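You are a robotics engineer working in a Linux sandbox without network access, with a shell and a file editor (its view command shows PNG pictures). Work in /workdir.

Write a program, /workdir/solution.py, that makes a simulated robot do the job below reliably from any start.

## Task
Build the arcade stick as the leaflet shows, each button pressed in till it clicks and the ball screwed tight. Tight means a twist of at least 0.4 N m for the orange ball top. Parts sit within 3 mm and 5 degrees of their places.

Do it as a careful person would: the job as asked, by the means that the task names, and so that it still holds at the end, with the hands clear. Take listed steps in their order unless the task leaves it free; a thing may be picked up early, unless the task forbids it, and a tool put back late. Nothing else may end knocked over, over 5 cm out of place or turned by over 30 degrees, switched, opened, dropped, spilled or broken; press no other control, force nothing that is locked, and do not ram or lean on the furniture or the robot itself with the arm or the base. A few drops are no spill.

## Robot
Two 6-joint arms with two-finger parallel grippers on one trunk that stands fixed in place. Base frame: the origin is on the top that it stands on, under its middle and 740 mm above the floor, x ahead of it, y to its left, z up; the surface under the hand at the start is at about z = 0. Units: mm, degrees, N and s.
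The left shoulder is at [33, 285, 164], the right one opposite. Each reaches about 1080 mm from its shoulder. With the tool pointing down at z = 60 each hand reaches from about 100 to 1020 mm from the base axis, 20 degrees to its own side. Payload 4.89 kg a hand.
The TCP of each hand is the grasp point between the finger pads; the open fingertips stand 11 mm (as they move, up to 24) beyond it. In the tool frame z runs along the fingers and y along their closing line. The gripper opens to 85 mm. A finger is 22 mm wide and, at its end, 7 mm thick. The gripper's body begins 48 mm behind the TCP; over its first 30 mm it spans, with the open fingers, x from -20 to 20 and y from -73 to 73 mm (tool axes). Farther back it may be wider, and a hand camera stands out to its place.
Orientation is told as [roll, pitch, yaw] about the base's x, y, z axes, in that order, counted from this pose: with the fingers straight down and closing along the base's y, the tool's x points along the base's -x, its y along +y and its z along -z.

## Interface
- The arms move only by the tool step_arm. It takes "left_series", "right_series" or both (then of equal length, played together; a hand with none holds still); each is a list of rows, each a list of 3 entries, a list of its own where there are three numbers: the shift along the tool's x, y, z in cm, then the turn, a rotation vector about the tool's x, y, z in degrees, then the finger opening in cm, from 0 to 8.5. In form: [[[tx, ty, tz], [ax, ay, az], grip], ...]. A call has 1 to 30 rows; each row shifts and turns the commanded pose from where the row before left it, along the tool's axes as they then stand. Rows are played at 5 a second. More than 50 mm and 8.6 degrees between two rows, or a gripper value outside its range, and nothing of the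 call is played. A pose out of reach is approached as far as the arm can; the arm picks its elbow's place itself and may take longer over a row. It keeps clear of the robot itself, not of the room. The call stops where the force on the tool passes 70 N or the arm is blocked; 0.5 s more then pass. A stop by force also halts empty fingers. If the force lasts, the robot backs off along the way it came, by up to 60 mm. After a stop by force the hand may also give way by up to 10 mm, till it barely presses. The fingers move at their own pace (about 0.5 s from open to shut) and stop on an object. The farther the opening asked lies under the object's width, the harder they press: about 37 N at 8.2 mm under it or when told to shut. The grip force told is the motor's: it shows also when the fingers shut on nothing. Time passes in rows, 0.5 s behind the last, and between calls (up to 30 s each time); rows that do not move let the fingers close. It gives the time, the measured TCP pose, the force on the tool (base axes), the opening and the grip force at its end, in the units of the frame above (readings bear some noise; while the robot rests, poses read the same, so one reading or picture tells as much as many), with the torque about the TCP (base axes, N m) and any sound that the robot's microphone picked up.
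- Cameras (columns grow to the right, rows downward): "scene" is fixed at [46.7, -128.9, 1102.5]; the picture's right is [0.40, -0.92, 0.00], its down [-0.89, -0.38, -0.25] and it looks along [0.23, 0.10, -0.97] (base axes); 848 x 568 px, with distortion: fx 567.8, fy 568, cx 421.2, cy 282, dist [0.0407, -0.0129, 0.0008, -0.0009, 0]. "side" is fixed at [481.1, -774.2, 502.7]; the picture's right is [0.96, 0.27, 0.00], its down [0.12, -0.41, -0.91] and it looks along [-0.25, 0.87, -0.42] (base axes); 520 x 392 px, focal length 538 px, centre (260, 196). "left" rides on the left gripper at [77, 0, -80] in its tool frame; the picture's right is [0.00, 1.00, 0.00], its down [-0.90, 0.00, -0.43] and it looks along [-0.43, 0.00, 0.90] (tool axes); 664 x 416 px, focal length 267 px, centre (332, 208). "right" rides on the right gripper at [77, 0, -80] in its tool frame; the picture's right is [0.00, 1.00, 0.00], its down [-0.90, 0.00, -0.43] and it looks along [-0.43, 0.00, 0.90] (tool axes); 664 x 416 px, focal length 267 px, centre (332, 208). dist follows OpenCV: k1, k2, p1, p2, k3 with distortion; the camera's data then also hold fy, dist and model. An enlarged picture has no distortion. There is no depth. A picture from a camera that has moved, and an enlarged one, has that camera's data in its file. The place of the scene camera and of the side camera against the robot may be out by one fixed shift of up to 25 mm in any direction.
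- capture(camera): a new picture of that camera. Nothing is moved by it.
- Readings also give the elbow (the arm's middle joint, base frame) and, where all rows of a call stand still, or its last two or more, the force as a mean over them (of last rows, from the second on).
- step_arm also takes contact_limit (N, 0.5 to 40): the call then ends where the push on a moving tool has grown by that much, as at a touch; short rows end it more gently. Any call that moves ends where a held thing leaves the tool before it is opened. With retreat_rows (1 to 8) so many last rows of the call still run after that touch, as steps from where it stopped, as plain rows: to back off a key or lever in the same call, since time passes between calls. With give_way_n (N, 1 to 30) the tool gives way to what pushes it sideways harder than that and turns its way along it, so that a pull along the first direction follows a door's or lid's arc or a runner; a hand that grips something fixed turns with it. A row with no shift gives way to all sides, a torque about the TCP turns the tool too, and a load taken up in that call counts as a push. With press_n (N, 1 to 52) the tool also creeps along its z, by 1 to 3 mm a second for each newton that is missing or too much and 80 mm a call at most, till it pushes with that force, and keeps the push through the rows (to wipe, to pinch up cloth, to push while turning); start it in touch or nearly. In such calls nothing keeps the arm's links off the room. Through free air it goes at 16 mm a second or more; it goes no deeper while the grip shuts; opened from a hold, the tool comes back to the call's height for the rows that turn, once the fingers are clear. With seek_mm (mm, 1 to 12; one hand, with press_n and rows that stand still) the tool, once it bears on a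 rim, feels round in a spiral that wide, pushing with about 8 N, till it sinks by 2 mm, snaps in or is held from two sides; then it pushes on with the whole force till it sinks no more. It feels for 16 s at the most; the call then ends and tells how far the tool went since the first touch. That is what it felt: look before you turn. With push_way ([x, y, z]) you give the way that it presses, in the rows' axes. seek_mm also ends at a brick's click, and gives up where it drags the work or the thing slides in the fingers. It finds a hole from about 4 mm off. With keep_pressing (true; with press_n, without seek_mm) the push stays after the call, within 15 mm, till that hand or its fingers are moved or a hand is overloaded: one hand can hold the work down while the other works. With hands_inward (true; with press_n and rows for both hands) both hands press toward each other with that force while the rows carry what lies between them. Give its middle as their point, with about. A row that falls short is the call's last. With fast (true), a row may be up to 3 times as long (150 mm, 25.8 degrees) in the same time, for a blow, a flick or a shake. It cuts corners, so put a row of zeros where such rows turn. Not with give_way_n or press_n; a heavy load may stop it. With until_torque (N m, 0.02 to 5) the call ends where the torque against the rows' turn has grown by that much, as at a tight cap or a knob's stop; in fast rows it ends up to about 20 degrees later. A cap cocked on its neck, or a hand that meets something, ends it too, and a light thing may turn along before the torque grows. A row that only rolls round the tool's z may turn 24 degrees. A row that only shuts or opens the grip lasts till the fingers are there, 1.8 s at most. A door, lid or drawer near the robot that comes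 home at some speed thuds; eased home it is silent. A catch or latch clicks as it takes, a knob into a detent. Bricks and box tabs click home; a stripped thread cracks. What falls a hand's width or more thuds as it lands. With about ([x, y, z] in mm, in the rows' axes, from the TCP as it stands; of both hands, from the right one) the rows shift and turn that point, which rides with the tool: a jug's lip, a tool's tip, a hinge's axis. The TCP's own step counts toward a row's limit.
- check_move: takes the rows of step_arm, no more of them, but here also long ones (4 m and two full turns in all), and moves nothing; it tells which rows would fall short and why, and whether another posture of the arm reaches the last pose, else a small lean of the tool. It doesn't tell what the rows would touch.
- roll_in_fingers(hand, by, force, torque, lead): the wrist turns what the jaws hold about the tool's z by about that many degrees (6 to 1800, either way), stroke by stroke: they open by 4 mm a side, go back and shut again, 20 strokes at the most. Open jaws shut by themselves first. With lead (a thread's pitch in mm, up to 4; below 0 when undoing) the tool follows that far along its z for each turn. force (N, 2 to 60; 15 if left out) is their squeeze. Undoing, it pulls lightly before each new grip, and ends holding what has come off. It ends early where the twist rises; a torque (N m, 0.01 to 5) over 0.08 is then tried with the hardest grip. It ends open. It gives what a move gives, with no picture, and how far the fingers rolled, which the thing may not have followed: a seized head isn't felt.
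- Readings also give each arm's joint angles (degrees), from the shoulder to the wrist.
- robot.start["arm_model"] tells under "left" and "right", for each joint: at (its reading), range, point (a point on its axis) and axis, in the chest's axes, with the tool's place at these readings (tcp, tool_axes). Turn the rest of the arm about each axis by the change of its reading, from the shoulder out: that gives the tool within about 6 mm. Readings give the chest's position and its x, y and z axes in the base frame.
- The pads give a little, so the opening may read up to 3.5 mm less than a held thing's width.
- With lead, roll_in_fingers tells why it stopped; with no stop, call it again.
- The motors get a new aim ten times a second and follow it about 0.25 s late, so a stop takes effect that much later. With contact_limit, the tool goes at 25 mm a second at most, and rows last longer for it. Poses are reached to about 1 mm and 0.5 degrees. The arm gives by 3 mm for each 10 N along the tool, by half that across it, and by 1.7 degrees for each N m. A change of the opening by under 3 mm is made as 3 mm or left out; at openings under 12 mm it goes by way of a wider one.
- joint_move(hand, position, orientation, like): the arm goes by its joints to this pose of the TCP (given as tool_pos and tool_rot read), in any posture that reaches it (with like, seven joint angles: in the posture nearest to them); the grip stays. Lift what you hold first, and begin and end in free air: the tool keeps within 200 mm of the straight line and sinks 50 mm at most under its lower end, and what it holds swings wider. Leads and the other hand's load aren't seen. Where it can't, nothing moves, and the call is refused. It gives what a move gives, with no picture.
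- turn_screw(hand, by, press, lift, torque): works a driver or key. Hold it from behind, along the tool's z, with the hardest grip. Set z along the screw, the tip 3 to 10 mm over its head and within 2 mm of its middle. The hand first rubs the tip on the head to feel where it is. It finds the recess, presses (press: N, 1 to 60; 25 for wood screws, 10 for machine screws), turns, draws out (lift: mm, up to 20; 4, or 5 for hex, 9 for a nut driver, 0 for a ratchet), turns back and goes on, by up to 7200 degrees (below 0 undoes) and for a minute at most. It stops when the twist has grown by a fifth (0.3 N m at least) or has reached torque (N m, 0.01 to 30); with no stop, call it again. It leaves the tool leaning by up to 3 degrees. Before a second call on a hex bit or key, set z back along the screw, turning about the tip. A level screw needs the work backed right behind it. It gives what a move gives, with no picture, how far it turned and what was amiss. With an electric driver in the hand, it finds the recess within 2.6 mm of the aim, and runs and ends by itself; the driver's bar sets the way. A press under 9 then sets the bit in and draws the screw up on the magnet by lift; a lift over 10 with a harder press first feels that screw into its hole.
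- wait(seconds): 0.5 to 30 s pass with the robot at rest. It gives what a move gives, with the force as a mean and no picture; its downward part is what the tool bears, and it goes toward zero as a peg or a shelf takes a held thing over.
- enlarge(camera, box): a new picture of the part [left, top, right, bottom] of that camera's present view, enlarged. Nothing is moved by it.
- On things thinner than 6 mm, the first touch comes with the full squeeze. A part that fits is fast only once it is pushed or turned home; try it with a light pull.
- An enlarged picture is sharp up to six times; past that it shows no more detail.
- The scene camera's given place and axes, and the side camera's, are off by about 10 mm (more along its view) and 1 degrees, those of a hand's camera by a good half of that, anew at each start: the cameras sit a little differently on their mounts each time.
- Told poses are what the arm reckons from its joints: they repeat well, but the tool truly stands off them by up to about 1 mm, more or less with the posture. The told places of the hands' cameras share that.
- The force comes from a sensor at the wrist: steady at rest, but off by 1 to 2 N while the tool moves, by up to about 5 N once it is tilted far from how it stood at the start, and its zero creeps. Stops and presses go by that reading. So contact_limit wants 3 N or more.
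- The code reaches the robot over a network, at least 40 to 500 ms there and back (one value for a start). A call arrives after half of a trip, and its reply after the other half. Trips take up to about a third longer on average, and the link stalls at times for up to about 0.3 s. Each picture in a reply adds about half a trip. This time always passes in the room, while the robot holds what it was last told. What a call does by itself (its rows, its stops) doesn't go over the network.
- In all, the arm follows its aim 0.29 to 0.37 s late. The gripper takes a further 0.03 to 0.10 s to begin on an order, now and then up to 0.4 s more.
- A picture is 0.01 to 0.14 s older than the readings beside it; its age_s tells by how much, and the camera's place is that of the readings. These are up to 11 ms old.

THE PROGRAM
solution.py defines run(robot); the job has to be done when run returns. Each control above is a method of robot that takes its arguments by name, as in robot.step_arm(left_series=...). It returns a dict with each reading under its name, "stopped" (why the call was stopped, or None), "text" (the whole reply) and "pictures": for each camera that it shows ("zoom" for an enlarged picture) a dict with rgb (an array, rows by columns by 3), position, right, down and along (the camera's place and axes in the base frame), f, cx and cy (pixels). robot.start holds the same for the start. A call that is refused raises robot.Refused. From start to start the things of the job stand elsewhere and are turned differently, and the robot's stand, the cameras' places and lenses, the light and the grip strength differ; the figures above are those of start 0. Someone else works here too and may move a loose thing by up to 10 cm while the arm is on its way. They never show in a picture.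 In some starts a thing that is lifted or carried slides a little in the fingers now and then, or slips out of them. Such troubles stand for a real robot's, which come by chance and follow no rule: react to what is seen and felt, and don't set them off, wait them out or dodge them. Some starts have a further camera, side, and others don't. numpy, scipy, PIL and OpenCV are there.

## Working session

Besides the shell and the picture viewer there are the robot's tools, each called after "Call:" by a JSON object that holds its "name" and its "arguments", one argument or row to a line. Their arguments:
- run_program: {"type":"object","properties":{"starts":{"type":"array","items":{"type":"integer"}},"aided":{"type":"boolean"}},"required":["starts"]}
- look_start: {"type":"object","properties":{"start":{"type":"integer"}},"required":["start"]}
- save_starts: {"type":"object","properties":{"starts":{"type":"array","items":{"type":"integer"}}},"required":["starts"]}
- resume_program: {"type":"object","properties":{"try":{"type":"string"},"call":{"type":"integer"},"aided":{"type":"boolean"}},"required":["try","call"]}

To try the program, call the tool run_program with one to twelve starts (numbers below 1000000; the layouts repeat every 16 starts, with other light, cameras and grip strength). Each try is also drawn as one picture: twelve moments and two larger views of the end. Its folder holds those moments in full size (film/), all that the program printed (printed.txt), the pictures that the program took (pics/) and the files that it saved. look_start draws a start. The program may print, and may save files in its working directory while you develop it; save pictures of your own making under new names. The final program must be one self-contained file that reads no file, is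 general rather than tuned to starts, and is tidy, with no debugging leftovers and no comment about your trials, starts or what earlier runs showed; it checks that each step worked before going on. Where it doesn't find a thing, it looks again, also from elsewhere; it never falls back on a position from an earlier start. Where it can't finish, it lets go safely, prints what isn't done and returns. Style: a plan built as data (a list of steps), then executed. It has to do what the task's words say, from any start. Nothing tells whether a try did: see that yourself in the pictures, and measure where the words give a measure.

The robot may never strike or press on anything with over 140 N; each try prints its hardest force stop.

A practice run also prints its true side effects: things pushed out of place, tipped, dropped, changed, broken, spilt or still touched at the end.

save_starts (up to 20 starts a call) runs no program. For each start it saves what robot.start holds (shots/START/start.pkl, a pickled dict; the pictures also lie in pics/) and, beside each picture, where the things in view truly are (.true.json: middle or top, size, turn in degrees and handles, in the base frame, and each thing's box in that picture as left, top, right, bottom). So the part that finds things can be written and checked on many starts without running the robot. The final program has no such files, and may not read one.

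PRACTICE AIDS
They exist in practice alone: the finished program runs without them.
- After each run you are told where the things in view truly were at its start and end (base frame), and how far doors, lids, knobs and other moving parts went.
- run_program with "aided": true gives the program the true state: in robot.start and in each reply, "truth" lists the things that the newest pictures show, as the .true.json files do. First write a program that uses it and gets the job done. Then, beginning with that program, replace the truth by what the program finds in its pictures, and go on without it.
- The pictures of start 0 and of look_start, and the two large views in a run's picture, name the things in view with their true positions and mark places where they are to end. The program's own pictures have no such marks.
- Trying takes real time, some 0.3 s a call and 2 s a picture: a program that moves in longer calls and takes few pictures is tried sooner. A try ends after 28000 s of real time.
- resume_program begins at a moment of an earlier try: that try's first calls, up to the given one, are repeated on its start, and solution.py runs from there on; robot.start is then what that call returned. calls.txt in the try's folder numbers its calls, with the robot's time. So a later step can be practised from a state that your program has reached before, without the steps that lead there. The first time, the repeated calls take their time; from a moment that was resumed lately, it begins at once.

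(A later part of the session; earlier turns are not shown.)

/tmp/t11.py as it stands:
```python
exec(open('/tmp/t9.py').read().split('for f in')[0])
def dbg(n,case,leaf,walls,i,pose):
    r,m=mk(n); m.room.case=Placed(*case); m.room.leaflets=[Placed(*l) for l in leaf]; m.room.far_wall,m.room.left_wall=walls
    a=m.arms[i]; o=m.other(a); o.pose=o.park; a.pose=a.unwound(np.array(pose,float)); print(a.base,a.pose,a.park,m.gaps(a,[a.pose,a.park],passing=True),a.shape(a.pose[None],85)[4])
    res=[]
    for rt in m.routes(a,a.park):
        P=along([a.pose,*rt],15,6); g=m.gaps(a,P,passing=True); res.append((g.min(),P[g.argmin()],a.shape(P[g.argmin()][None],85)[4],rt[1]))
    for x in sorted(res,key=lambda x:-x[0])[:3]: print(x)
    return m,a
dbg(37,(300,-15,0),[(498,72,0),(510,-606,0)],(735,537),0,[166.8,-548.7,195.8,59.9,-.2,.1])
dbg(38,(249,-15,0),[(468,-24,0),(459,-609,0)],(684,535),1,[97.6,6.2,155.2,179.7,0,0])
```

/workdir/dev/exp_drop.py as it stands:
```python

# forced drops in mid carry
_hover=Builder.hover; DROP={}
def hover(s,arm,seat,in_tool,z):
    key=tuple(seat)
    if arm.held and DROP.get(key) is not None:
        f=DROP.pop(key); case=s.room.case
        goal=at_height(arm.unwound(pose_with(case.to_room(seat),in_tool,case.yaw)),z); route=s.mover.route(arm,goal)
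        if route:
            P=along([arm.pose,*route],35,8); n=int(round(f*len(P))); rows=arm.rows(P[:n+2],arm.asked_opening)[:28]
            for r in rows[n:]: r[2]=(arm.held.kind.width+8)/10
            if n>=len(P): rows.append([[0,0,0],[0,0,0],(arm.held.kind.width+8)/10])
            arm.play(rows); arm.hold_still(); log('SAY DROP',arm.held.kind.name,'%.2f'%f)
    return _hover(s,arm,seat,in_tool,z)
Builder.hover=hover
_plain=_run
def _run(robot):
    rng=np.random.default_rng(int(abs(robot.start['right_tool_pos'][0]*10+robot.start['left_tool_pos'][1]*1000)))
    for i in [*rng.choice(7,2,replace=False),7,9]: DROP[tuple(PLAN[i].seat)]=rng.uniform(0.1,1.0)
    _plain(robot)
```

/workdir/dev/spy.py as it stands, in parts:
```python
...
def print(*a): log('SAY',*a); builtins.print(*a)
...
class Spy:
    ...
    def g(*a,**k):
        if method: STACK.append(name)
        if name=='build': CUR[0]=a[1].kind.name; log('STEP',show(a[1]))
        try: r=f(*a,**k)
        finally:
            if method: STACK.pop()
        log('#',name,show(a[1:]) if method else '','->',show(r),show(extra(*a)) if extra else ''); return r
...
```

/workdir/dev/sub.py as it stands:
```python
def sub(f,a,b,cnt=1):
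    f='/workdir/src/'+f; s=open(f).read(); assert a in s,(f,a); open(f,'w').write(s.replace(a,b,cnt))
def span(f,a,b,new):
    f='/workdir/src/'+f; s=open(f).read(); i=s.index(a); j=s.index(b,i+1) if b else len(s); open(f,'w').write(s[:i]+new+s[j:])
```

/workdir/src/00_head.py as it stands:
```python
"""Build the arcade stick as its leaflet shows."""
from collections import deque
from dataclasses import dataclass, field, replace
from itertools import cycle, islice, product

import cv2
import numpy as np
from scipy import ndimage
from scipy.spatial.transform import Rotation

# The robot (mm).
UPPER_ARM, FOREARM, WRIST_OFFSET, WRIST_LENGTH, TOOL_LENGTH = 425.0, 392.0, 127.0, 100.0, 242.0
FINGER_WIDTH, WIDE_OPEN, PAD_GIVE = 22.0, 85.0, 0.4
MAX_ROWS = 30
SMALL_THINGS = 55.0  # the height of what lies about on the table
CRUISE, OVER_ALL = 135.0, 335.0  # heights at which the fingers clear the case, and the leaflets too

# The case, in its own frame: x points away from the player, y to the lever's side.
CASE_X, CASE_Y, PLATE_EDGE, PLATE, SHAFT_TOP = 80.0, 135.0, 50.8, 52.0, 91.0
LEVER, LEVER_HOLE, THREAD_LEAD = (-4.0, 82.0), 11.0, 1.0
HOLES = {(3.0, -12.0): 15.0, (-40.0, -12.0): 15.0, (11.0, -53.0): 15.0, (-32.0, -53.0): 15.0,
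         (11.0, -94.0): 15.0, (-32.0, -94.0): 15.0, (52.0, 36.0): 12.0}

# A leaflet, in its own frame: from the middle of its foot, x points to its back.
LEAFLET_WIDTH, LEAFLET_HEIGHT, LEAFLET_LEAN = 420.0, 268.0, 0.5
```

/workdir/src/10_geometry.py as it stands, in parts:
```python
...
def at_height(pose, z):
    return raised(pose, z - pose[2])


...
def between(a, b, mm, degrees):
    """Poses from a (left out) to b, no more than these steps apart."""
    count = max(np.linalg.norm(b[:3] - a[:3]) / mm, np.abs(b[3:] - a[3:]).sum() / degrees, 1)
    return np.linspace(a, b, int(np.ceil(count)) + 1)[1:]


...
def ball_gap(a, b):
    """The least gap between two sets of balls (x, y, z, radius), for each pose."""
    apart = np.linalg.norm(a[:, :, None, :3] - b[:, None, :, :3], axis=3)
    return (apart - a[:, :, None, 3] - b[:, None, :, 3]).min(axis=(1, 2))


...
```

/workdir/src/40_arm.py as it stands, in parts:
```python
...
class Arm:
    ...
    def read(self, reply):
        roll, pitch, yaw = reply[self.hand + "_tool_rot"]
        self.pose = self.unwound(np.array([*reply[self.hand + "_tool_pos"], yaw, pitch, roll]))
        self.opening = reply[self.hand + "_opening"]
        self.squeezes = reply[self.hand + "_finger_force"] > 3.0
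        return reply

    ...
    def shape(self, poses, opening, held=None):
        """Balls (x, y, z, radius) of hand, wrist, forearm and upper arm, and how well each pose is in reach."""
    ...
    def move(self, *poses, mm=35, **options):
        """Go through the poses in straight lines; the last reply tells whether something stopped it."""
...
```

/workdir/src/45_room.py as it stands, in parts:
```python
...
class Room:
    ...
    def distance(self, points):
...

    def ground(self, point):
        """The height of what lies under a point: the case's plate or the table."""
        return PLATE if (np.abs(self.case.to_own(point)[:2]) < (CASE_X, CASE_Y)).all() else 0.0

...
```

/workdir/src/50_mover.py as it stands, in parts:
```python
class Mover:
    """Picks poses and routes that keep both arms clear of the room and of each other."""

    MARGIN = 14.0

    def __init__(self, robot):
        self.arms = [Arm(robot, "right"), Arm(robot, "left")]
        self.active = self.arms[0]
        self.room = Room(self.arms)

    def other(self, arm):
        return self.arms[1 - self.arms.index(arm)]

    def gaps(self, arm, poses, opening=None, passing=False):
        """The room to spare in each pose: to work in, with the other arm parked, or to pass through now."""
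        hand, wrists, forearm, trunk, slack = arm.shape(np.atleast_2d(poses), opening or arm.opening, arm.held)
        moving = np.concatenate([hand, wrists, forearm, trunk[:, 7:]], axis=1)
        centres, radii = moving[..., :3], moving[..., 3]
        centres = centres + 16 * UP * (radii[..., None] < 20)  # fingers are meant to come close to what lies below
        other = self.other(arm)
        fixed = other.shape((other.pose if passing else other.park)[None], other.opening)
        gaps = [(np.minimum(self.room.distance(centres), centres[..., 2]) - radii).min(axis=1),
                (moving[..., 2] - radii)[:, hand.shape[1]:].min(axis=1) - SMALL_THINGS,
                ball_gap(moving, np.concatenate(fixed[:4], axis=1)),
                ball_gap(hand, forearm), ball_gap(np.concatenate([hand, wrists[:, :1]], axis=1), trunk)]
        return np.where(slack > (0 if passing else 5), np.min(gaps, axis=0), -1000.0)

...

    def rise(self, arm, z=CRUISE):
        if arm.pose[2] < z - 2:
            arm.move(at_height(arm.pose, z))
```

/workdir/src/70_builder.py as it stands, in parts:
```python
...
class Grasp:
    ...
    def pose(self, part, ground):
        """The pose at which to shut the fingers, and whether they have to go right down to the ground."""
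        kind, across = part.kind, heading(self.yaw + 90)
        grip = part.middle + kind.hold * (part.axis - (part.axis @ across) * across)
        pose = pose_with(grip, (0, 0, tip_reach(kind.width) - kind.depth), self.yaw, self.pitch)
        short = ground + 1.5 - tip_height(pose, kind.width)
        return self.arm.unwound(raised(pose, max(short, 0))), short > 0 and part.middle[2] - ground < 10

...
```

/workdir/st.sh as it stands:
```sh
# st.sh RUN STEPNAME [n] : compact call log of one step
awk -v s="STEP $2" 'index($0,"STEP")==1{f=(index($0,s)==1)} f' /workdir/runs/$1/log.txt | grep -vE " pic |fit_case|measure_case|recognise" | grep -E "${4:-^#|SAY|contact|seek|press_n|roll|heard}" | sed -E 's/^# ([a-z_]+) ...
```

```bash
cd /workdir; cat > /tmp/e.py <<'EOF'
exec(open('dev/sub.py').read())
span('50_mover.py','    def rise',None,'''    def rise(self, arm, z=CRUISE):
        """Lift the hand straight up to this height, as far as there is room."""
        if arm.pose[2] < z - 2:
            poses = [arm.pose, *between(arm.pose, at_height(arm.pose, z), 10, 1)]
            gaps = self.gaps(arm, poses, passing=True)
            arm.move(poses[np.logical_and.accumulate(gaps >= min(gaps[0] - 2, -8)).sum() - 1])


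''')
EOF
python3 /tmp/e.py; ./build.sh dev/spy.py dev/exp_drop.py; for r in 33 37 38; do grep -E "^# inspect red" runs/037_start$r/log.txt | head -3 | sed 's/.*->//'| tr '\n' ' '; echo; done; cat >> /tmp/t11.py <<'EOF'
m,a=dbg(38,(249,-15,0),[(468,-24,0),(459,-609,0)],(684,535),1,[97.6,6.2,155.2,179.7,0,0])
print(m.gaps(a,[at_height(a.pose,z) for z in range(130,220,10)],passing=True))
h,w,f,t,s=a.shape(at_height(a.pose,204)[None],85); b=np.vstack([h[0],w[0],f[0]]); g=m.room.distance(b[:,:3])-b[:,3]; print(b[g.argmin()],g.min(),w[0])
EOF
python3 /tmp/t11.py | tail -6;  ./st.sh 037_start44 ball 50 | cut -c1-140 | tail -20
```

```text
 <red button [157.   67.   15.3] ax[  0   0 100] fit0.99>   <red button [ 203.2 -190.2   15. ] ax[  0   0 100] fit0.99>   None  
 <red button [ 315.1 -282.3   15.6] ax[  0   0 100] fit0.98>   None   <red button [ 338.4 -194.5   15.7] ax[  0   0 100] fit0.98>  
 <red button [ 194.3 -304.3   15.8] ax[  0   0 100] fit0.99>   None   <red button [ 246.6 -278.    14.9] ax[  0   0 100] fit0.99>  
(np.float64(2.4401852674286033), array([  97.6,    6.2,  160. , -180.3,    0. ,    0. ]), array([59.71]), array([ 350.  , -200.  ,  340.  ,  -95.15,    0.  ,    0.  ]))
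[ 19.83  13.64   7.85   2.44  -2.6   -7.27 -11.58 -15.55 -19.17]
[ 31.98 486.04 582.8   50.  ] -1.0368708457480693 [[ 97.6    6.2  446.    62.  ]
 [ 58.54  98.26 446.    62.  ]
 [113.78 121.69 446.    60.  ]
 [169.01 145.12 446.    60.  ]]
  739 l step 3 cl=4 [296.6,168.4,122.2] [0.0,-3.6,-0.5] F [1.4,0.4,2.0] op 34.4 22.2 LIMIT
  740 l step 3 press_n=5 seek_mm=2.5 [298.7,166.0,122.0] [-0.2,-4.2,0.5] F [1.9,3.8,6.1] op 34.4 22.7 went: [2.0,-2.2,-0.1]
check_hold <ball top [-0.3 -0.5 14.2] ax[  -7    0 -100] fit0.96>
  743 l step 1 cl=8 [297.3,168.1,132.7] [0.0,0.2,-0.5] F [0.7,0.7,0.0] op 34.4 22.1
check_hold <ball top [-0.4 -0.5 14.2] ax[  -7    0 -100] fit0.94>
  747 l step 3 cl=4 [296.6,168.2,122.0] [0.3,-4.0,-0.5] F [1.5,0.6,2.3] op 34.4 22.3 LIMIT
  748 l step 3 press_n=5 seek_mm=2.5 [298.8,166.8,121.8] [-0.2,-4.4,0.3] F [1.6,2.8,6.2] op 34.4 22.8 went: [2.1,-1.9,-0.1]
check_hold <ball top [-0.4 -0.5 14.1] ax[  -7    0 -100] fit0.93>
check_hold <ball top [-0.4 -0.5 14.1] ax[  -7    0 -100] fit0.91>
  755 l step 12 cl=5 [478.3,330.2,44.4] [-0.2,-3.7,0.2] F [0.8,0.5,0.6] op 34.4 22.3
  756 l step 5 cl=3 [478.7,330.2,31.0] [0.3,-3.7,-0.3] F [1.2,0.8,2.2] op 34.4 22.8 LIMIT
put_down 
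SAY ball top: the ball top did not go in
at_seat 
find_flat <ball top [469.2 324.   16.8] ax[ 25 -44  86] fit0.99> 
inspect <ball top [469.2 324.   16.8] ax[ 25 -44  86] fit0.99> 
  797 l step 3 cl=8 [479.3,306.3,61.5] [-0.3,25.0,-60.3] F [-0.4,0.1,-0.2] op 48.7 0.1
approach <left yaw-60 p25 turn-31> 
  800 l step 4 cl=5 [472.8,318.9,29.0] [0.5,25.0,-60.0] F [0.0,-1.6,-0.3] op 48.7 0.0
pick <left yaw-60 p25 turn-31> <ball top [ 0.6  0.  13.8] ax[-10   1 -99] fit1.00>
```

```bash
cd /workdir; cat > /tmp/e.py <<'EOF'
exec(open('dev/sub.py').read())
span('50_mover.py','        moving = np.concatenate','        return np.where(slack','''        links = np.concatenate([wrists, forearm, trunk[:, 7:]], axis=1)
        lift = (0, 0, 16, 0) * (hand[..., 3:] < 20)  # fingers are meant to come close to what lies below
        other = self.other(arm)
        fixed = other.shape((other.pose if passing else other.park)[None], other.opening)
        gaps = [self.room.gap(hand + lift, 0.0), self.room.gap(links, SMALL_THINGS) - self.UNFELT,
                ball_gap(np.concatenate([hand, links], axis=1), np.concatenate(fixed[:4], axis=1)),
                ball_gap(hand, forearm), ball_gap(np.concatenate([hand, wrists[:, :1]], axis=1), trunk)]
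''')
sub('50_mover.py','    MARGIN = 14.0\n','    MARGIN, UNFELT = 14.0, 10.0  # room to spare, and more of it for the links, whose touch no sensor feels\n')
sub('00_head.py','SMALL_THINGS = 55.0','SMALL_THINGS = 45.0')
sub('45_room.py','    def ground(self','''    def gap(self, balls, floor):
        """For each set of balls (x, y, z, radius): its least distance from the room and from a level floor."""
        return (np.minimum(self.distance(balls[..., :3]), balls[..., 2] - floor) - balls[..., 3]).min(axis=1)

    def ground(self''')
EOF
python3 /tmp/e.py; ./build.sh dev/spy.py; python3 /tmp/t11.py | tail -9 | cut -c1-150
```

```text
[ 60.  420.  163.9] [  97.6    6.2  155.2 -180.3    0.     0. ] [120. 120. 690. -10.   0.   0.] [-5.01 30.08] [59.71]
(np.float64(-7.559814732571397), array([  97.6,    6.2,  160. , -180.3,    0. ,    0. ]), array([59.71]), array([ 250.  , -100.  ,  340.  ,  -95.15,  
(np.float64(-7.559814732571397), array([  97.6,    6.2,  160. , -180.3,    0. ,    0. ]), array([59.71]), array([ 350.  , -100.  ,  340.  ,  -95.15,  
(np.float64(-7.559814732571397), array([  97.6,    6.2,  160. , -180.3,    0. ,    0. ]), array([59.71]), array([ 250.  , -200.  ,  340.  ,  -95.15,  
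[  9.83   3.64  -2.15  -7.56 -12.6  -17.27 -21.58 -25.55 -29.17]
[ 31.98 486.04 582.8   50.  ] -1.0368708457480693 [[ 97.6    6.2  446.    62.  ]
 [ 58.54  98.26 446.    62.  ]
 [113.78 121.69 446.    60.  ]
 [169.01 145.12 446.    60.  ]]
```

Call:
{"name": "run_program", "arguments": {
  "starts": [112,113,114,115,116,117,118,119,120,121,122,123]
}}

```text
start 112: the program ran to its end; ended at 829 s after 565 calls; force stops 0; side effects: none; picture: runs/039_start112/film.png
truly, at the start (base frame, mm): lever sleeve middle [427.0, 174.0, 15.0], turned 111.0 degrees; dust washer middle [297.0, 354.0, 23.0], turned -88.0 degrees; small white button middle [97.0, 116.0, 15.0], turned -126.0 degrees; orange ball top middle [233.0, 444.0, 17.0], turned -169.0 degrees; red arcade button middle [258.0, -115.0, 15.0], turned -64.0 degrees; red arcade button middle [267.0, -196.0, 15.0], turned -107.0 degrees; yellow arcade button middle [381.0, -230.0, 15.0], turned 19.0 degrees; yellow arcade button middle [197.0, -86.0, 15.0], turned 170.0 degrees; blue arcade button middle [425.0, -115.0, 15.0], turned -49.0 degrees; blue arcade button middle [86.0, -138.0, 15.0], turned -104.0 degrees; arcade stick leaflet middle [592.0, 25.0, 133.0], turned -84.0 degrees; brass nut middle [375.0, -290.0, 6.0], turned -90.0 degrees; brass nut middle [375.0, -345.0, 6.0], turned -90.0 degrees; key switch middle [292.0, -265.0, 13.0], turned -90.0 degrees; key switch middle [292.0, -305.0, 13.0], turned -90.0 degrees; keypad leaflet middle [604.0, -510.0, 133.0], turned -90.0 degrees
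truly, at the end (base frame, mm): lever sleeve middle [294.0, 167.0, 67.0], turned 117.0 degrees; dust washer middle [294.0, 167.0, 53.0], turned -134.0 degrees; small white button middle [351.0, 122.0, 45.0], turned -123.0 degrees; orange ball top middle [295.0, 168.0, 98.0], turned 135.0 degrees; red arcade button middle [302.0, 74.0, 45.0], turned -62.0 degrees; red arcade button middle [259.0, 73.0, 45.0], turned -100.0 degrees; yellow arcade button middle [267.0, 32.0, 45.0], turned 17.0 degrees; yellow arcade button middle [310.0, 33.0, 45.0], turned 143.0 degrees; blue arcade button middle [311.0, -8.0, 45.0], turned -51.0 degrees; blue arcade button middle [268.0, -9.0, 45.0], turned -100.0 degrees; arcade stick case middle [299.0, 86.0, 46.0], turned -90.0 degrees; peg board middle [297.0, 354.0, 13.0], turned -88.0 degrees; arcade stick leaflet middle [592.0, 25.0, 133.0], turned -84.0 degrees
red button: the red button is no longer where it was
The arcade stick is built.

start 113: the program ran to its end; ended at 722 s after 517 calls; force stops 0; side effects: none; picture: runs/039_start113/film.png
truly, at the start (base frame, mm): lever sleeve middle [178.0, -98.0, 15.0], turned -130.0 degrees; dust washer middle [321.0, 263.0, 23.0], turned -83.0 degrees; small white button middle [363.0, 175.0, 15.0], turned 71.0 degrees; orange ball top middle [438.0, 77.0, 17.0], turned -98.0 degrees; red arcade button middle [157.0, 67.0, 15.0], turned -2.0 degrees; red arcade button middle [203.0, -190.0, 15.0], turned -99.0 degrees; yellow arcade button middle [391.0, -250.0, 15.0], turned -174.0 degrees; yellow arcade button middle [178.0, -342.0, 15.0], turned -36.0 degrees; blue arcade button middle [61.0, -171.0, 15.0], turned -75.0 degrees; blue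 arcade button middle [273.0, -212.0, 15.0], turned 29.0 degrees; arcade stick leaflet middle [591.0, -57.0, 133.0], turned -87.0 degrees; keypad leaflet middle [604.0, -610.0, 133.0], turned -90.0 degrees; arcade stick case middle [300.0, -15.0, 46.0], turned -90.0 degrees; brass nut middle [375.0, -445.0, 6.0], turned -90.0 degrees; brass nut middle [375.0, -390.0, 6.0], turned -90.0 degrees; peg board middle [321.0, 263.0, 13.0], turned -83.0 degrees
truly, at the end (base frame, mm): lever sleeve middle [294.0, 67.0, 67.0], turned -149.0 degrees; dust washer middle [294.0, 67.0, 53.0], turned -81.0 degrees; small white button middle [351.0, 21.0, 45.0], turned 29.0 degrees; orange ball top middle [294.0, 67.0, 98.0], turned -113.0 degrees; red arcade button middle [302.0, -27.0, 45.0], turned 12.0 degrees; red arcade button middle [259.0, -27.0, 45.0], turned -147.0 degrees; yellow arcade button middle [310.0, -68.0, 45.0], turned -171.0 degrees; yellow arcade button middle [267.0, -68.0, 45.0], turned 80.0 degrees; blue arcade button middle [268.0, -109.0, 45.0], turned -79.0 degrees; blue arcade button middle [311.0, -109.0, 45.0], turned -2.0 degrees; arcade stick case middle [299.0, -15.0, 46.0], turned -90.0 degrees; peg board middle [321.0, 263.0, 13.0], turned -83.0 degrees; arcade stick leaflet middle [591.0, -57.0, 133.0], turned -87.0 degrees
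The arcade stick is built.

start 114: the program ran to its end; ended at 725 s after 521 calls; force stops 0; side effects: none; picture: runs/039_start114/film.png
truly, at the start (base frame, mm): lever sleeve middle [429.0, 69.0, 15.0], turned -94.0 degrees; dust washer middle [304.0, 214.0, 23.0], turned -90.0 degrees; small white button middle [167.0, 201.0, 15.0], turned 2.0 degrees; orange ball top middle [373.0, 285.0, 17.0], turned 143.0 degrees; red arcade button middle [323.0, -272.0, 15.0], turned 40.0 degrees; red arcade button middle [398.0, -248.0, 15.0], turned -109.0 degrees; yellow arcade button middle [146.0, -159.0, 15.0], turned -79.0 degrees; yellow arcade button middle [425.0, 2.0, 15.0], turned -112.0 degrees; blue arcade button middle [101.0, -35.0, 15.0], turned 179.0 degrees; blue arcade button middle [141.0, 47.0, 15.0], turned -142.0 degrees; arcade stick leaflet middle [583.0, 111.0, 133.0], turned -93.0 degrees; brass nut middle [375.0, -390.0, 6.0], turned -90.0 degrees; brass nut middle [375.0, -445.0, 6.0], turned -90.0 degrees; key switch middle [292.0, -365.0, 13.0], turned -90.0 degrees; key switch middle [292.0, -405.0, 13.0], turned -90.0 degrees; key switch middle [248.0, -365.0, 13.0], turned -90.0 degrees
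truly, at the end (base frame, mm): lever sleeve middle [295.0, 67.0, 67.0], turned -97.0 degrees; dust washer middle [295.0, 67.0, 53.0], turned -89.0 degrees; small white button middle [351.0, 21.0, 45.0], turned 10.0 degrees; orange ball top middle [295.0, 67.0, 98.0], turned 130.0 degrees; red arcade button middle [260.0, -28.0, 45.0], turned 37.0 degrees; red arcade button middle [303.0, -27.0, 45.0], turned -105.0 degrees; yellow arcade button middle [268.0, -69.0, 45.0], turned -79.0 degrees; yellow arcade button middle [311.0, -68.0, 45.0], turned -110.0 degrees; blue arcade button middle [312.0, -109.0, 45.0], turned 45.0 degrees; blue arcade button middle [269.0, -110.0, 45.0], turned -108.0 degrees; arcade stick case middle [300.0, -15.0, 46.0], turned -89.0 degrees; peg board middle [304.0, 214.0, 13.0], turned -90.0 degrees; arcade stick leaflet middle [583.0, 111.0, 133.0], turned -93.0 degrees
white button: the white button is no longer where it was
The arcade stick is built.

start 115: the program ran to its end; ended at 962 s after 547 calls; force stops 0; side effects: none; picture: runs/039_start115/film.png
truly, at the start (base frame, mm): lever sleeve middle [441.0, 184.0, 15.0], turned -16.0 degrees; dust washer middle [253.0, 250.0, 23.0], turned -89.0 degrees; small white button middle [332.0, 343.0, 15.0], turned -100.0 degrees; orange ball top middle [433.0, 52.0, 17.0], turned -131.0 degrees; red arcade button middle [164.0, 34.0, 15.0], turned -3.0 degrees; red arcade button middle [420.0, -22.0, 15.0], turned -85.0 degrees; yellow arcade button middle [418.0, -180.0, 15.0], turned 74.0 degrees; yellow arcade button middle [338.0, -290.0, 15.0], turned -94.0 degrees; blue arcade button middle [150.0, -261.0, 15.0], turned 42.0 degrees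; blue arcade button middle [166.0, -81.0, 15.0], turned -35.0 degrees; arcade stick leaflet middle [579.0, 44.0, 133.0], turned -91.0 degrees; brass nut middle [375.0, -390.0, 6.0], turned -90.0 degrees; arcade stick case middle [300.0, -15.0, 46.0], turned -90.0 degrees; key switch middle [292.0, -365.0, 13.0], turned -90.0 degrees; brass nut middle [375.0, -445.0, 6.0], turned -90.0 degrees; key switch middle [292.0, -405.0, 13.0], turned -90.0 degrees
truly, at the end (base frame, mm): lever sleeve middle [295.0, 67.0, 67.0], turned -36.0 degrees; dust washer middle [296.0, 67.0, 53.0], turned -134.0 degrees; small white button middle [351.0, 22.0, 45.0], turned -102.0 degrees; orange ball top middle [295.0, 67.0, 98.0], turned -154.0 degrees; red arcade button middle [259.0, -27.0, 45.0], turned -10.0 degrees; red arcade button middle [302.0, -27.0, 45.0], turned -82.0 degrees; yellow arcade button middle [311.0, -68.0, 45.0], turned 78.0 degrees; yellow arcade button middle [268.0, -68.0, 45.0], turned -96.0 degrees; blue arcade button middle [268.0, -109.0, 45.0], turned 41.0 degrees; blue arcade button middle [311.0, -109.0, 45.0], turned -64.0 degrees; arcade stick case middle [299.0, -15.0, 46.0], turned -90.0 degrees; peg board middle [253.0, 250.0, 13.0], turned -89.0 degrees; arcade stick leaflet middle [579.0, 44.0, 133.0], turned -91.0 degrees
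red button: the red button is no longer where it was
The arcade stick is built.

start 116: the program ran to its end; ended at 721 s after 492 calls; force stops 0; side effects: none; picture: runs/039_start116/film.png
truly, at the start (base frame, mm): lever sleeve middle [413.0, 165.0, 15.0], turned 143.0 degrees; dust washer middle [273.0, 199.0, 23.0], turned -102.0 degrees; small white button middle [144.0, 10.0, 15.0], turned -6.0 degrees; orange ball top middle [368.0, 286.0, 17.0], turned -51.0 degrees; red arcade button middle [130.0, -139.0, 15.0], turned 175.0 degrees; red arcade button middle [359.0, -279.0, 15.0], turned -154.0 degrees; yellow arcade button middle [437.0, -15.0, 15.0], turned -161.0 degrees; yellow arcade button middle [373.0, -341.0, 15.0], turned 82.0 degrees; blue arcade button middle [353.0, -222.0, 15.0], turned -82.0 degrees; blue arcade button middle [47.0, -126.0, 15.0], turned -30.0 degrees; brass nut middle [375.0, -390.0, 6.0], turned -90.0 degrees; brass nut middle [375.0, -445.0, 6.0], turned -90.0 degrees; keypad leaflet middle [604.0, -610.0, 133.0], turned -90.0 degrees; arcade stick leaflet middle [605.0, -89.0, 133.0], turned -88.0 degrees; key switch middle [292.0, -365.0, 13.0], turned -90.0 degrees; key switch middle [292.0, -405.0, 13.0], turned -90.0 degrees
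truly, at the end (base frame, mm): lever sleeve middle [293.0, 66.0, 67.0], turned 121.0 degrees; dust washer middle [293.0, 67.0, 53.0], turned -111.0 degrees; small white button middle [350.0, 21.0, 45.0], turned 34.0 degrees; orange ball top middle [293.0, 67.0, 98.0], turned -58.0 degrees; red arcade button middle [301.0, -27.0, 45.0], turned 175.0 degrees; red arcade button middle [258.0, -28.0, 45.0], turned -145.0 degrees; yellow arcade button middle [310.0, -68.0, 45.0], turned -146.0 degrees; yellow arcade button middle [267.0, -69.0, 45.0], turned 79.0 degrees; blue arcade button middle [310.0, -109.0, 45.0], turned -78.0 degrees; blue arcade button middle [267.0, -110.0, 45.0], turned -34.0 degrees; arcade stick case middle [298.0, -15.0, 46.0], turned -89.0 degrees; peg board middle [273.0, 199.0, 13.0], turned -102.0 degrees; arcade stick leaflet middle [605.0, -89.0, 133.0], turned -88.0 degrees
The arcade stick is built.

start 117: the program ran to its end; ended at 871 s after 537 calls; force stops 0; side effects: none; picture: runs/039_start117/film.png
truly, at the start (base frame, mm): lever sleeve middle [433.0, 278.0, 15.0], turned -158.0 degrees; dust washer middle [240.0, 211.0, 23.0], turned -106.0 degrees; small white button middle [272.0, 328.0, 15.0], turned 44.0 degrees; orange ball top middle [172.0, 299.0, 17.0], turned 36.0 degrees; red arcade button middle [229.0, -307.0, 15.0], turned -27.0 degrees; red arcade button middle [315.0, -282.0, 15.0], turned -14.0 degrees; yellow arcade button middle [139.0, -82.0, 15.0], turned -23.0 degrees; yellow arcade button middle [453.0, -70.0, 15.0], turned -115.0 degrees; blue arcade button middle [101.0, -262.0, 15.0], turned 57.0 degrees; blue arcade button middle [445.0, -161.0, 15.0], turned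 -59.0 degrees; arcade stick leaflet middle [593.0, 72.0, 133.0], turned -90.0 degrees; keypad leaflet middle [604.0, -610.0, 133.0], turned -90.0 degrees; brass nut middle [375.0, -390.0, 6.0], turned -90.0 degrees; arcade stick case middle [300.0, -15.0, 46.0], turned -90.0 degrees; brass nut middle [375.0, -445.0, 6.0], turned -90.0 degrees; peg board middle [240.0, 211.0, 13.0], turned -106.0 degrees
truly, at the end (base frame, mm): lever sleeve middle [294.0, 67.0, 67.0], turned -157.0 degrees; dust washer middle [294.0, 67.0, 53.0], turned -90.0 degrees; small white button middle [350.0, 22.0, 45.0], turned 45.0 degrees; orange ball top middle [294.0, 67.0, 98.0], turned -24.0 degrees; red arcade button middle [302.0, -27.0, 45.0], turned -11.0 degrees; red arcade button middle [259.0, -27.0, 45.0], turned -20.0 degrees; yellow arcade button middle [267.0, -68.0, 45.0], turned -22.0 degrees; yellow arcade button middle [310.0, -68.0, 45.0], turned -114.0 degrees; blue arcade button middle [268.0, -109.0, 45.0], turned 131.0 degrees; blue arcade button middle [311.0, -109.0, 45.0], turned -55.0 degrees; arcade stick case middle [299.0, -15.0, 46.0], turned -89.0 degrees; peg board middle [240.0, 211.0, 13.0], turned -106.0 degrees; arcade stick leaflet middle [593.0, 72.0, 133.0], turned -90.0 degrees
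red button: the red button is no longer where it was
The arcade stick is built.

start 118: the program ran to its end; ended at 747 s after 508 calls; force stops 0; side effects: none; picture: runs/039_start118/film.png
truly, at the start (base frame, mm): lever sleeve middle [102.0, 38.0, 15.0], turned -81.0 degrees; dust washer middle [175.0, 210.0, 23.0], turned -87.0 degrees; small white button middle [75.0, -140.0, 15.0], turned 128.0 degrees; orange ball top middle [314.0, 298.0, 17.0], turned -129.0 degrees; red arcade button middle [194.0, -304.0, 15.0], turned 123.0 degrees; red arcade button middle [370.0, -291.0, 15.0], turned -122.0 degrees; yellow arcade button middle [388.0, -106.0, 15.0], turned -87.0 degrees; yellow arcade button middle [414.0, 0.0, 15.0], turned -139.0 degrees; blue arcade button middle [398.0, -177.0, 15.0], turned 38.0 degrees; blue arcade button middle [261.0, -226.0, 15.0], turned 64.0 degrees; arcade stick leaflet middle [563.0, -23.0, 133.0], turned -89.0 degrees; arcade stick case middle [250.0, -15.0, 46.0], turned -90.0 degrees; keypad leaflet middle [554.0, -610.0, 133.0], turned -90.0 degrees; brass nut middle [325.0, -445.0, 6.0], turned -90.0 degrees; switch plate middle [363.0, -610.0, 17.0], turned -90.0 degrees; brass nut middle [325.0, -390.0, 6.0], turned -90.0 degrees
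truly, at the end (base frame, mm): lever sleeve middle [244.0, 66.0, 67.0], turned 55.0 degrees; dust washer middle [244.0, 67.0, 53.0], turned -132.0 degrees; small white button middle [301.0, 21.0, 45.0], turned 123.0 degrees; orange ball top middle [244.0, 67.0, 98.0], turned -158.0 degrees; red arcade button middle [209.0, -27.0, 45.0], turned 141.0 degrees; red arcade button middle [252.0, -27.0, 45.0], turned -123.0 degrees; yellow arcade button middle [217.0, -68.0, 45.0], turned -84.0 degrees; yellow arcade button middle [260.0, -68.0, 45.0], turned -141.0 degrees; blue arcade button middle [261.0, -109.0, 45.0], turned 34.0 degrees; blue arcade button middle [218.0, -109.0, 45.0], turned 62.0 degrees; arcade stick case middle [249.0, -15.0, 46.0], turned -90.0 degrees; peg board middle [175.0, 210.0, 13.0], turned -87.0 degrees; arcade stick leaflet middle [563.0, -23.0, 133.0], turned -89.0 degrees
The arcade stick is built.

start 119: the program ran to its end; ended at 755 s after 490 calls; force stops 0; side effects: none; picture: runs/039_start119/film.png
truly, at the start (base frame, mm): lever sleeve middle [328.0, 300.0, 15.0], turned -94.0 degrees; dust washer middle [190.0, 191.0, 23.0], turned -86.0 degrees; small white button middle [366.0, 209.0, 15.0], turned 177.0 degrees; orange ball top middle [158.0, 50.0, 17.0], turned 30.0 degrees; red arcade button middle [442.0, -167.0, 15.0], turned 25.0 degrees; red arcade button middle [397.0, -306.0, 15.0], turned 90.0 degrees; yellow arcade button middle [297.0, -295.0, 15.0], turned -130.0 degrees; yellow arcade button middle [436.0, -53.0, 15.0], turned 98.0 degrees; blue arcade button middle [288.0, -220.0, 15.0], turned -4.0 degrees; blue arcade button middle [351.0, -232.0, 15.0], turned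 -51.0 degrees; arcade stick leaflet middle [599.0, -45.0, 133.0], turned -94.0 degrees; brass nut middle [375.0, -390.0, 6.0], turned -90.0 degrees; key switch middle [292.0, -365.0, 13.0], turned -90.0 degrees; brass nut middle [375.0, -445.0, 6.0], turned -90.0 degrees; arcade stick case middle [300.0, -15.0, 46.0], turned -90.0 degrees; key switch middle [292.0, -405.0, 13.0], turned -90.0 degrees
truly, at the end (base frame, mm): lever sleeve middle [294.0, 67.0, 67.0], turned -92.0 degrees; dust washer middle [294.0, 67.0, 53.0], turned -84.0 degrees; small white button middle [351.0, 21.0, 45.0], turned -167.0 degrees; orange ball top middle [295.0, 67.0, 98.0], turned 14.0 degrees; red arcade button middle [302.0, -27.0, 45.0], turned 28.0 degrees; red arcade button middle [259.0, -27.0, 45.0], turned 80.0 degrees; yellow arcade button middle [267.0, -68.0, 45.0], turned -126.0 degrees; yellow arcade button middle [310.0, -68.0, 45.0], turned 102.0 degrees; blue arcade button middle [311.0, -109.0, 45.0], turned -11.0 degrees; blue arcade button middle [268.0, -109.0, 45.0], turned -55.0 degrees; arcade stick case middle [299.0, -15.0, 46.0], turned -90.0 degrees; peg board middle [190.0, 191.0, 13.0], turned -86.0 degrees; arcade stick leaflet middle [599.0, -45.0, 133.0], turned -94.0 degrees
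The arcade stick is built.

start 120: the program ran to its end; ended at 737 s after 490 calls; force stops 0; side effects: none; picture: runs/039_start120/film.png
truly, at the start (base frame, mm): lever sleeve middle [425.0, 146.0, 15.0], turned -99.0 degrees; dust washer middle [378.0, 259.0, 23.0], turned -85.0 degrees; small white button middle [470.0, 117.0, 15.0], turned 162.0 degrees; orange ball top middle [438.0, 63.0, 17.0], turned -170.0 degrees; red arcade button middle [122.0, -190.0, 15.0], turned -37.0 degrees; red arcade button middle [135.0, 13.0, 15.0], turned -45.0 degrees; yellow arcade button middle [263.0, -211.0, 15.0], turned -89.0 degrees; yellow arcade button middle [446.0, -7.0, 15.0], turned -76.0 degrees; blue arcade button middle [96.0, -64.0, 15.0], turned -114.0 degrees; blue arcade button middle [215.0, -290.0, 15.0], turned -21.0 degrees; keypad leaflet middle [604.0, -610.0, 133.0], turned -90.0 degrees; arcade stick leaflet middle [606.0, -51.0, 133.0], turned -89.0 degrees; peg board middle [378.0, 259.0, 13.0], turned -85.0 degrees; brass nut middle [375.0, -390.0, 6.0], turned -90.0 degrees; brass nut middle [375.0, -445.0, 6.0], turned -90.0 degrees; arcade stick case middle [300.0, -15.0, 46.0], turned -90.0 degrees
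truly, at the end (base frame, mm): lever sleeve middle [294.0, 67.0, 67.0], turned -120.0 degrees; dust washer middle [294.0, 67.0, 53.0], turned -84.0 degrees; small white button middle [351.0, 21.0, 45.0], turned 163.0 degrees; orange ball top middle [295.0, 67.0, 98.0], turned -170.0 degrees; red arcade button middle [259.0, -27.0, 45.0], turned -33.0 degrees; red arcade button middle [302.0, -27.0, 45.0], turned 102.0 degrees; yellow arcade button middle [268.0, -68.0, 45.0], turned -124.0 degrees; yellow arcade button middle [311.0, -68.0, 45.0], turned -79.0 degrees; blue arcade button middle [268.0, -109.0, 45.0], turned 156.0 degrees; blue arcade button middle [311.0, -109.0, 45.0], turned -34.0 degrees; arcade stick case middle [299.0, -15.0, 46.0], turned -90.0 degrees; peg board middle [378.0, 259.0, 13.0], turned -85.0 degrees; arcade stick leaflet middle [606.0, -51.0, 133.0], turned -89.0 degrees
The arcade stick is built.

start 121: the program ran to its end; ended at 908 s after 618 calls; force stops 0; side effects: none; picture: runs/039_start121/film.png
truly, at the start (base frame, mm): lever sleeve middle [176.0, 192.0, 15.0], turned 138.0 degrees; dust washer middle [302.0, 264.0, 23.0], turned -62.0 degrees; small white button middle [375.0, 158.0, 15.0], turned 76.0 degrees; orange ball top middle [448.0, 238.0, 17.0], turned -108.0 degrees; red arcade button middle [165.0, -176.0, 15.0], turned 117.0 degrees; red arcade button middle [440.0, 103.0, 15.0], turned 174.0 degrees; yellow arcade button middle [251.0, -219.0, 15.0], turned -34.0 degrees; yellow arcade button middle [98.0, -250.0, 15.0], turned -153.0 degrees; blue arcade button middle [332.0, -208.0, 15.0], turned 54.0 degrees; blue arcade button middle [90.0, -29.0, 15.0], turned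 103.0 degrees; arcade stick leaflet middle [576.0, -8.0, 133.0], turned -90.0 degrees; keypad leaflet middle [604.0, -610.0, 133.0], turned -90.0 degrees; peg board middle [302.0, 264.0, 13.0], turned -62.0 degrees; arcade stick case middle [300.0, -15.0, 46.0], turned -90.0 degrees; brass nut middle [375.0, -390.0, 6.0], turned -90.0 degrees; brass nut middle [375.0, -445.0, 6.0], turned -90.0 degrees
truly, at the end (base frame, mm): lever sleeve middle [294.0, 67.0, 67.0], turned 120.0 degrees; dust washer middle [295.0, 67.0, 53.0], turned -92.0 degrees; small white button middle [351.0, 22.0, 45.0], turned 3.0 degrees; orange ball top middle [294.0, 67.0, 98.0], turned -85.0 degrees; red arcade button middle [302.0, -27.0, 45.0], turned 121.0 degrees; red arcade button middle [259.0, -27.0, 45.0], turned 124.0 degrees; yellow arcade button middle [310.0, -68.0, 45.0], turned -33.0 degrees; yellow arcade button middle [267.0, -68.0, 45.0], turned -141.0 degrees; blue arcade button middle [311.0, -109.0, 45.0], turned 103.0 degrees; blue arcade button middle [268.0, -109.0, 45.0], turned 102.0 degrees; arcade stick case middle [299.0, -15.0, 46.0], turned -89.0 degrees; arcade stick leaflet middle [576.0, -8.0, 133.0], turned -90.0 degrees; peg board middle [302.0, 264.0, 13.0], turned -62.0 degrees
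red button: the red button is no longer where it was
blue button: the blue button is no longer where it was
The arcade stick is built.

start 122: the program ran to its end; ended at 2205 s after 1590 calls; force stops 0; side effects: as ball on the floor; picture: runs/039_start122/film.png
truly, at the start (base frame, mm): lever sleeve middle [151.0, 94.0, 15.0], turned -21.0 degrees; dust washer middle [310.0, 235.0, 23.0], turned -90.0 degrees; small white button middle [308.0, 335.0, 15.0], turned 104.0 degrees; orange ball top middle [200.0, 162.0, 17.0], turned 26.0 degrees; red arcade button middle [293.0, -285.0, 15.0], turned -132.0 degrees; red arcade button middle [159.0, -15.0, 15.0], turned -64.0 degrees; yellow arcade button middle [98.0, -238.0, 15.0], turned -65.0 degrees; yellow arcade button middle [544.0, -227.0, 15.0], turned 84.0 degrees; blue arcade button middle [281.0, -199.0, 15.0], turned 103.0 degrees; blue arcade button middle [362.0, -262.0, 15.0], turned -41.0 degrees; keypad leaflet middle [604.0, -610.0, 133.0], turned -90.0 degrees; arcade stick leaflet middle [522.0, 43.0, 133.0], turned -89.0 degrees; brass nut middle [375.0, -445.0, 6.0], turned -90.0 degrees; switch plate middle [413.0, -610.0, 17.0], turned -90.0 degrees; brass nut middle [375.0, -390.0, 6.0], turned -90.0 degrees; board rest middle [375.0, -610.0, 7.0], turned -90.0 degrees
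truly, at the end (base frame, mm): lever sleeve middle [296.0, 67.0, 67.0], turned -36.0 degrees; dust washer middle [296.0, 67.0, 53.0], turned -90.0 degrees; small white button middle [352.0, 21.0, 45.0], turned 102.0 degrees; orange ball top middle [-306.0, 128.0, -723.0], turned -177.0 degrees; red arcade button middle [260.0, -27.0, 45.0], turned -129.0 degrees; red arcade button middle [303.0, -27.0, 45.0], turned -107.0 degrees; yellow arcade button middle [268.0, -68.0, 45.0], turned -64.0 degrees; yellow arcade button middle [311.0, -68.0, 45.0], turned 80.0 degrees; blue arcade button middle [311.0, -109.0, 45.0], turned 177.0 degrees; blue arcade button middle [268.0, -109.0, 45.0], turned -39.0 degrees; peg board middle [310.0, 235.0, 13.0], turned -90.0 degrees
ball top: the right arm was stopped on its way
ball top: the ball top slipped out of the fingers
ball top: no ball top was found
ball top: no ball top was found
ball top: no ball top was found
ball top: no ball top was found
ball top: no ball top was found
ball top: no ball top was found
Stopped: gave up on the ball top. Not done: ball top.

start 123: the program ran to its end; ended at 765 s after 535 calls; force stops 0; side effects: none; picture: runs/039_start123/film.png
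truly, at the start (base frame, mm): lever sleeve middle [202.0, 166.0, 15.0], turned 47.0 degrees; dust washer middle [391.0, 266.0, 23.0], turned -104.0 degrees; small white button middle [277.0, 167.0, 15.0], turned 93.0 degrees; orange ball top middle [462.0, 165.0, 17.0], turned 106.0 degrees; red arcade button middle [279.0, -232.0, 15.0], turned -104.0 degrees; red arcade button middle [155.0, -138.0, 15.0], turned -170.0 degrees; yellow arcade button middle [352.0, -219.0, 15.0], turned -128.0 degrees; yellow arcade button middle [189.0, -224.0, 15.0], turned -29.0 degrees; blue arcade button middle [427.0, -193.0, 15.0], turned 19.0 degrees; blue arcade button middle [403.0, -317.0, 15.0], turned -163.0 degrees; arcade stick leaflet middle [602.0, 16.0, 133.0], turned -92.0 degrees; keypad leaflet middle [604.0, -610.0, 133.0], turned -90.0 degrees; peg board middle [391.0, 266.0, 13.0], turned -104.0 degrees; brass nut middle [375.0, -390.0, 6.0], turned -90.0 degrees; brass nut middle [375.0, -445.0, 6.0], turned -90.0 degrees; arcade stick case middle [300.0, -15.0, 46.0], turned -90.0 degrees
truly, at the end (base frame, mm): lever sleeve middle [294.0, 67.0, 67.0], turned 61.0 degrees; dust washer middle [294.0, 67.0, 53.0], turned -77.0 degrees; small white button middle [351.0, 21.0, 45.0], turned 169.0 degrees; orange ball top middle [295.0, 67.0, 98.0], turned 85.0 degrees; red arcade button middle [259.0, -27.0, 45.0], turned -55.0 degrees; red arcade button middle [302.0, -27.0, 45.0], turned -169.0 degrees; yellow arcade button middle [311.0, -68.0, 45.0], turned -123.0 degrees; yellow arcade button middle [268.0, -68.0, 45.0], turned -34.0 degrees; blue arcade button middle [311.0, -109.0, 45.0], turned 19.0 degrees; blue arcade button middle [268.0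, -109.0, 45.0], turned -147.0 degrees; arcade stick case middle [299.0, -15.0, 46.0], turned -90.0 degrees; peg board middle [391.0, 266.0, 13.0], turned -104.0 degrees; arcade stick leaflet middle [602.0, 16.0, 133.0], turned -92.0 degrees
red button: the red button is no longer where it was
The arcade stick is built.
```

```bash
cd /workdir; for r in 039_start122 034_start102 034_start110; do n=$(grep -n "stopped on its way\|slipped out" runs/$r/log.txt | head -1 | cut -d: -f1); sed -n "$((n-6)),$((n+3))p" runs/$r/log.txt | grep -v " pic " | sed -E 's/ Tz [-0-9.]+//' | cut -c1-300; echo; done; grep -c leant runs/039*/log.txt | cut -d: -f2 | tr '\n' ' '
```

```text
  550 r step 1 t 780.9 [116.1, 160.5, 53.9] [-0.3, -20.0, -148.3] F [0.2, 0.2, -0.6] op 49.3 0.1
  551 r step 4 contact_limit=5 t 782.8 [108.3, 157.2, 30.5] [0.4, -19.8, -149.0] F [1.0, -0.3, -0.8] op 49.3 0.0
  552 r step 1 t 784.7 [108.2, 157.1, 30.7] [0.4, -19.8, -149.0] F [1.0, 0.1, -1.1] op 33.7 34.2
  553 r step 4 t 786.4 [107.9, 156.8, 154.9] [0.4, -19.7, -149.0] F [0.6, 0.4, -2.0] op 33.7 33.6
# pick <ball top [104.2 154.6  17.7] ax[85 52 12] fit0.99> -> <right yaw212 p-20 turn83> <ball top [-0.1  0.  13.9] ax[ 89  -1 -45] fit0.79>
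  555 r step 30 t 791.2 [65.9, 154.0, 154.7] [0.6, 17.5, 116.1] F [1.2, -1.4, -0.8] op 26.9 0.1 heard: thud stopped in row 18 (right hand): the held thing left the tool; the commanded pose is now the measured one
SAY ball top: the right arm was stopped on its way
  557 r step 19 t 796.1 [297.5, 68.0, 154.7] [0.0, 0.1, 0.1] F [0.3, -0.5, -0.8] op 26.9 0.0 heard: thud, thud
SAY ball top: the ball top slipped out of the fingers
  559 r step 4 t 798.2 [267.4, 66.7, 215.1] [0.1, -0.1, 0.2] F [0.4, -1.4, -0.7] op 26.9 0.1

  466 r step 1 t 718.8 [314.0, 298.1, 55.3] [0.0, 0.4, -60.2] F [-0.1, -1.2, -0.6] op 48.9 0.0
  467 r step 4 contact_limit=5 t 721.0 [314.4, 298.2, 29.7] [0.2, -0.4, -60.2] F [0.0, -0.6, -0.1] op 48.9 0.0
  468 r step 1 t 723.2 [314.5, 298.2, 29.8] [0.2, -0.3, -60.2] F [-0.2, -0.6, -0.3] op 33.9 20.2
  469 r step 4 t 725.4 [314.2, 298.0, 154.6] [0.2, -0.3, -60.2] F [-0.2, -0.9, -0.7] op 26.4 0.0 heard: thud stopped in row 4 (right hand): the held thing left the tool; the commanded pose is now the measured one
# pick <ball top [314.2 298.4  16.4] ax[  0   0 100] fit0.95> -> <right yaw-60 p0 turn0> <ball top [ 0.3  0.  13.4] ax[  -1    0 -100] fit0.96>
  471 r step 10 t 729.0 [246.0, 67.0, 155.0] [-0.1, -0.1, -0.3] F [-0.4, -0.4, -0.1] op 26.4 0.1
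SAY ball top: the ball top slipped out of the fingers
  473 r step 4 t 731.4 [217.9, 66.7, 214.6] [0.1, 0.2, 0.1] F [0.2, -0.2, -0.3] op 26.7 0.0
  474 r step 1 t 733.1 [218.0, 66.8, 215.1] [0.0, 0.3, 0.1] F [0.0, -0.2, 0.0] op 85.2 0.0

  318 l step 1 t 388.8 [259.9, -286.6, 60.6] [-0.1, 0.4, -0.2] F [-0.1, -0.1, 0.6] op 47.2 0.1
  319 l step 4 contact_limit=5 t 390.7 [259.5, -286.7, 35.4] [-0.1, -0.3, -0.1] F [-0.4, 0.2, -0.4] op 47.2 0.1
  320 l step 1 t 392.6 [259.6, -286.7, 35.2] [-0.1, -0.3, -0.1] F [-0.4, 0.4, -0.1] op 32.4 34.1
  321 l step 4 t 394.2 [259.8, -286.8, 154.5] [-0.1, -0.3, -0.1] F [-0.1, 0.1, -1.1] op 32.4 33.6
# pick <blue button [ 259.1 -287.    15. ] ax[  0   0 100] fit0.99> -> <left yaw0 p0 turn0> <blue button [-0.   0.  20.2] ax[  -1    0 -100] fit0.99>
  323 l step 8 t 396.2 [265.1, -171.2, 154.5] [-0.2, 0.3, 0.3] F [0.0, 0.3, -0.2] op 25.6 0.2 heard: thud stopped in row 6 (left hand): the held thing left the tool; the commanded pose is now the measured one
SAY blue button: the left arm was stopped on its way
  325 l step 4 t 398.1 [267.9, -110.0, 155.2] [0.1, -0.1, -0.2] F [-0.4, -0.4, -0.3] op 25.6 0.0
SAY blue button: the blue button slipped out of the fingers
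  327 l step 3 t 399.9 [239.3, -110.1, 163.6] [0.1, -0.2, 0.3] F [0.5, 0.0, 0.0] op 25.6 0.1

0 0 0 0 0 0 0 0 0 0 0 0 
```

```bash
cd /workdir; grep -l "left the tool\|has left\|leaves the" runs/*/log.txt | wc -l; grep -h "stopped in row" runs/0[23]*/log.txt | sed -E 's/.*stopped in row [0-9]+ \([a-z]+ hand\): //; s/[0-9.]+/N/g' | cut -c1-90 | sort | uniq -c | sort -rn | head
```

```text
20
    126 it sank and bears again, or is held from two sides; the commanded pose is now the measured
     20 the held thing left the tool; the commanded pose is now the measured one
      3 the arm was blocked (forearm on something outside); the commanded pose is now the measured
      1 the force on the tool passed its limit at N N (the readings are from after the stop); the 
```

```bash
cd /workdir; ./st.sh 039_start122 ball 22 "^#|SAY|heard" | cut -c1-170; grep -h -B3 "left the tool" runs/0[23]*/log.txt | grep -c . ; for f in $(grep -l "left the tool" runs/0[23]*/log.txt); do awk -v f=$f '/^STEP/{s=$2" "$3} /left the tool/{print f, s, $5,$6,$7,$8,$9}' $f; done | cut -c1-110
```

```text
find_flat <ball top [200.3 162.1  16.4] ax[-79  59  18] fit0.91> 
inspect <ball top [200.3 162.1  16.4] ax[-79  59  18] fit0.91> 
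approach <right yaw323 p-15 turn80> 
pick <right yaw323 p-15 turn80> <ball top [-0.   0.  13.1] ax[ 90   0 -43] fit0.94>
check_hold <ball top [-0.  -0.  13.5] ax[ 90   0 -43] fit0.97>
put_down 
find_flat <ball top [104.2 154.6  17.7] ax[85 52 12] fit0.99> 
inspect <ball top [104.2 154.6  17.7] ax[85 52 12] fit0.99> 
approach <right yaw212 p-20 turn83> 
pick <right yaw212 p-20 turn83> <ball top [-0.1  0.  13.9] ax[ 89  -1 -45] fit0.79>
  555 r step 30 [65.9,154.0,154.7] [0.6,17.5,116.1] F [1.2,-1.4,-0.8] op 26.9 0.1 heard: thud stopped in row 18 (right hand): the held thing left the tool
SAY ball top: the right arm was stopped on its way
  557 r step 19 [297.5,68.0,154.7] [0.0,0.1,0.1] F [0.3,-0.5,-0.8] op 26.9 0.0 heard: thud,thud
SAY ball top: the ball top slipped out of the fingers
at_seat 
survey 
survey 
survey 
survey 
survey 
survey 
survey 
99
runs/020_start12/log.txt  t 166.3 [479.7, 333.6, 43.8]
runs/021_start12/log.txt  t 154.6 [478.6, 344.8, 41.7]
runs/021_start12/log.txt  press_n=25 t 177.3 [479.0, 345.6,
runs/023_start1/log.txt washer(-4.0, 82.0, contact_limit=4 t 208.6 [297.8, 67.5,
runs/023_start12/log.txt washer(-4.0, 82.0, contact_limit=4 t 362.7 [301.2, 184.4,
runs/023_start12/log.txt washer(-4.0, 82.0, t 1085.9 [301.4, 183.1, 78.8]
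runs/025_start16/log.txt washer(-4.0, 82.0, t 470.4 [296.9, 354.3, 34.8]
runs/025_start26/log.txt washer(-4.0, 82.0, contact_limit=12 t 467.2 [293.8, 66.0,
runs/029_start29/log.txt washer(-4.0, 82.0, t 96.2 [246.1, 117.8, 154.5]
runs/031_start16/log.txt  t 67.6 [296.9, 353.5, 155.2]
runs/031_start3/log.txt  t 213.8 [253.4, 250.1, 32.9]
runs/031_start3/log.txt  t 237.1 [253.2, 250.0, 93.5]
runs/032_start3/log.txt  t 500.7 [253.0, 250.2, 154.9]
runs/033_start29/log.txt  t 214.8 [191.7, 194.5, 155.6]
runs/034_start102/log.txt ball top(-4.0, t 725.4 [314.2, 298.0, 154.6]
runs/034_start110/log.txt blue button(-32.0, t 396.2 [265.1, -171.2, 154.5]
runs/035_start32/log.txt blue button(-32.0, t 609.5 [336.3, -162.6, 154.8]
runs/036_start32/log.txt sleeve(-4.0, 82.0, contact_limit=5 t 748.4 [129.3, 152.5,
runs/037_start39/log.txt yellow button(-32.0, contact_limit=5 t 278.0 [420.3, -329.2,
runs/039_start122/log.txt ball top(-4.0, t 791.2 [65.9, 154.0, 154.7]
```

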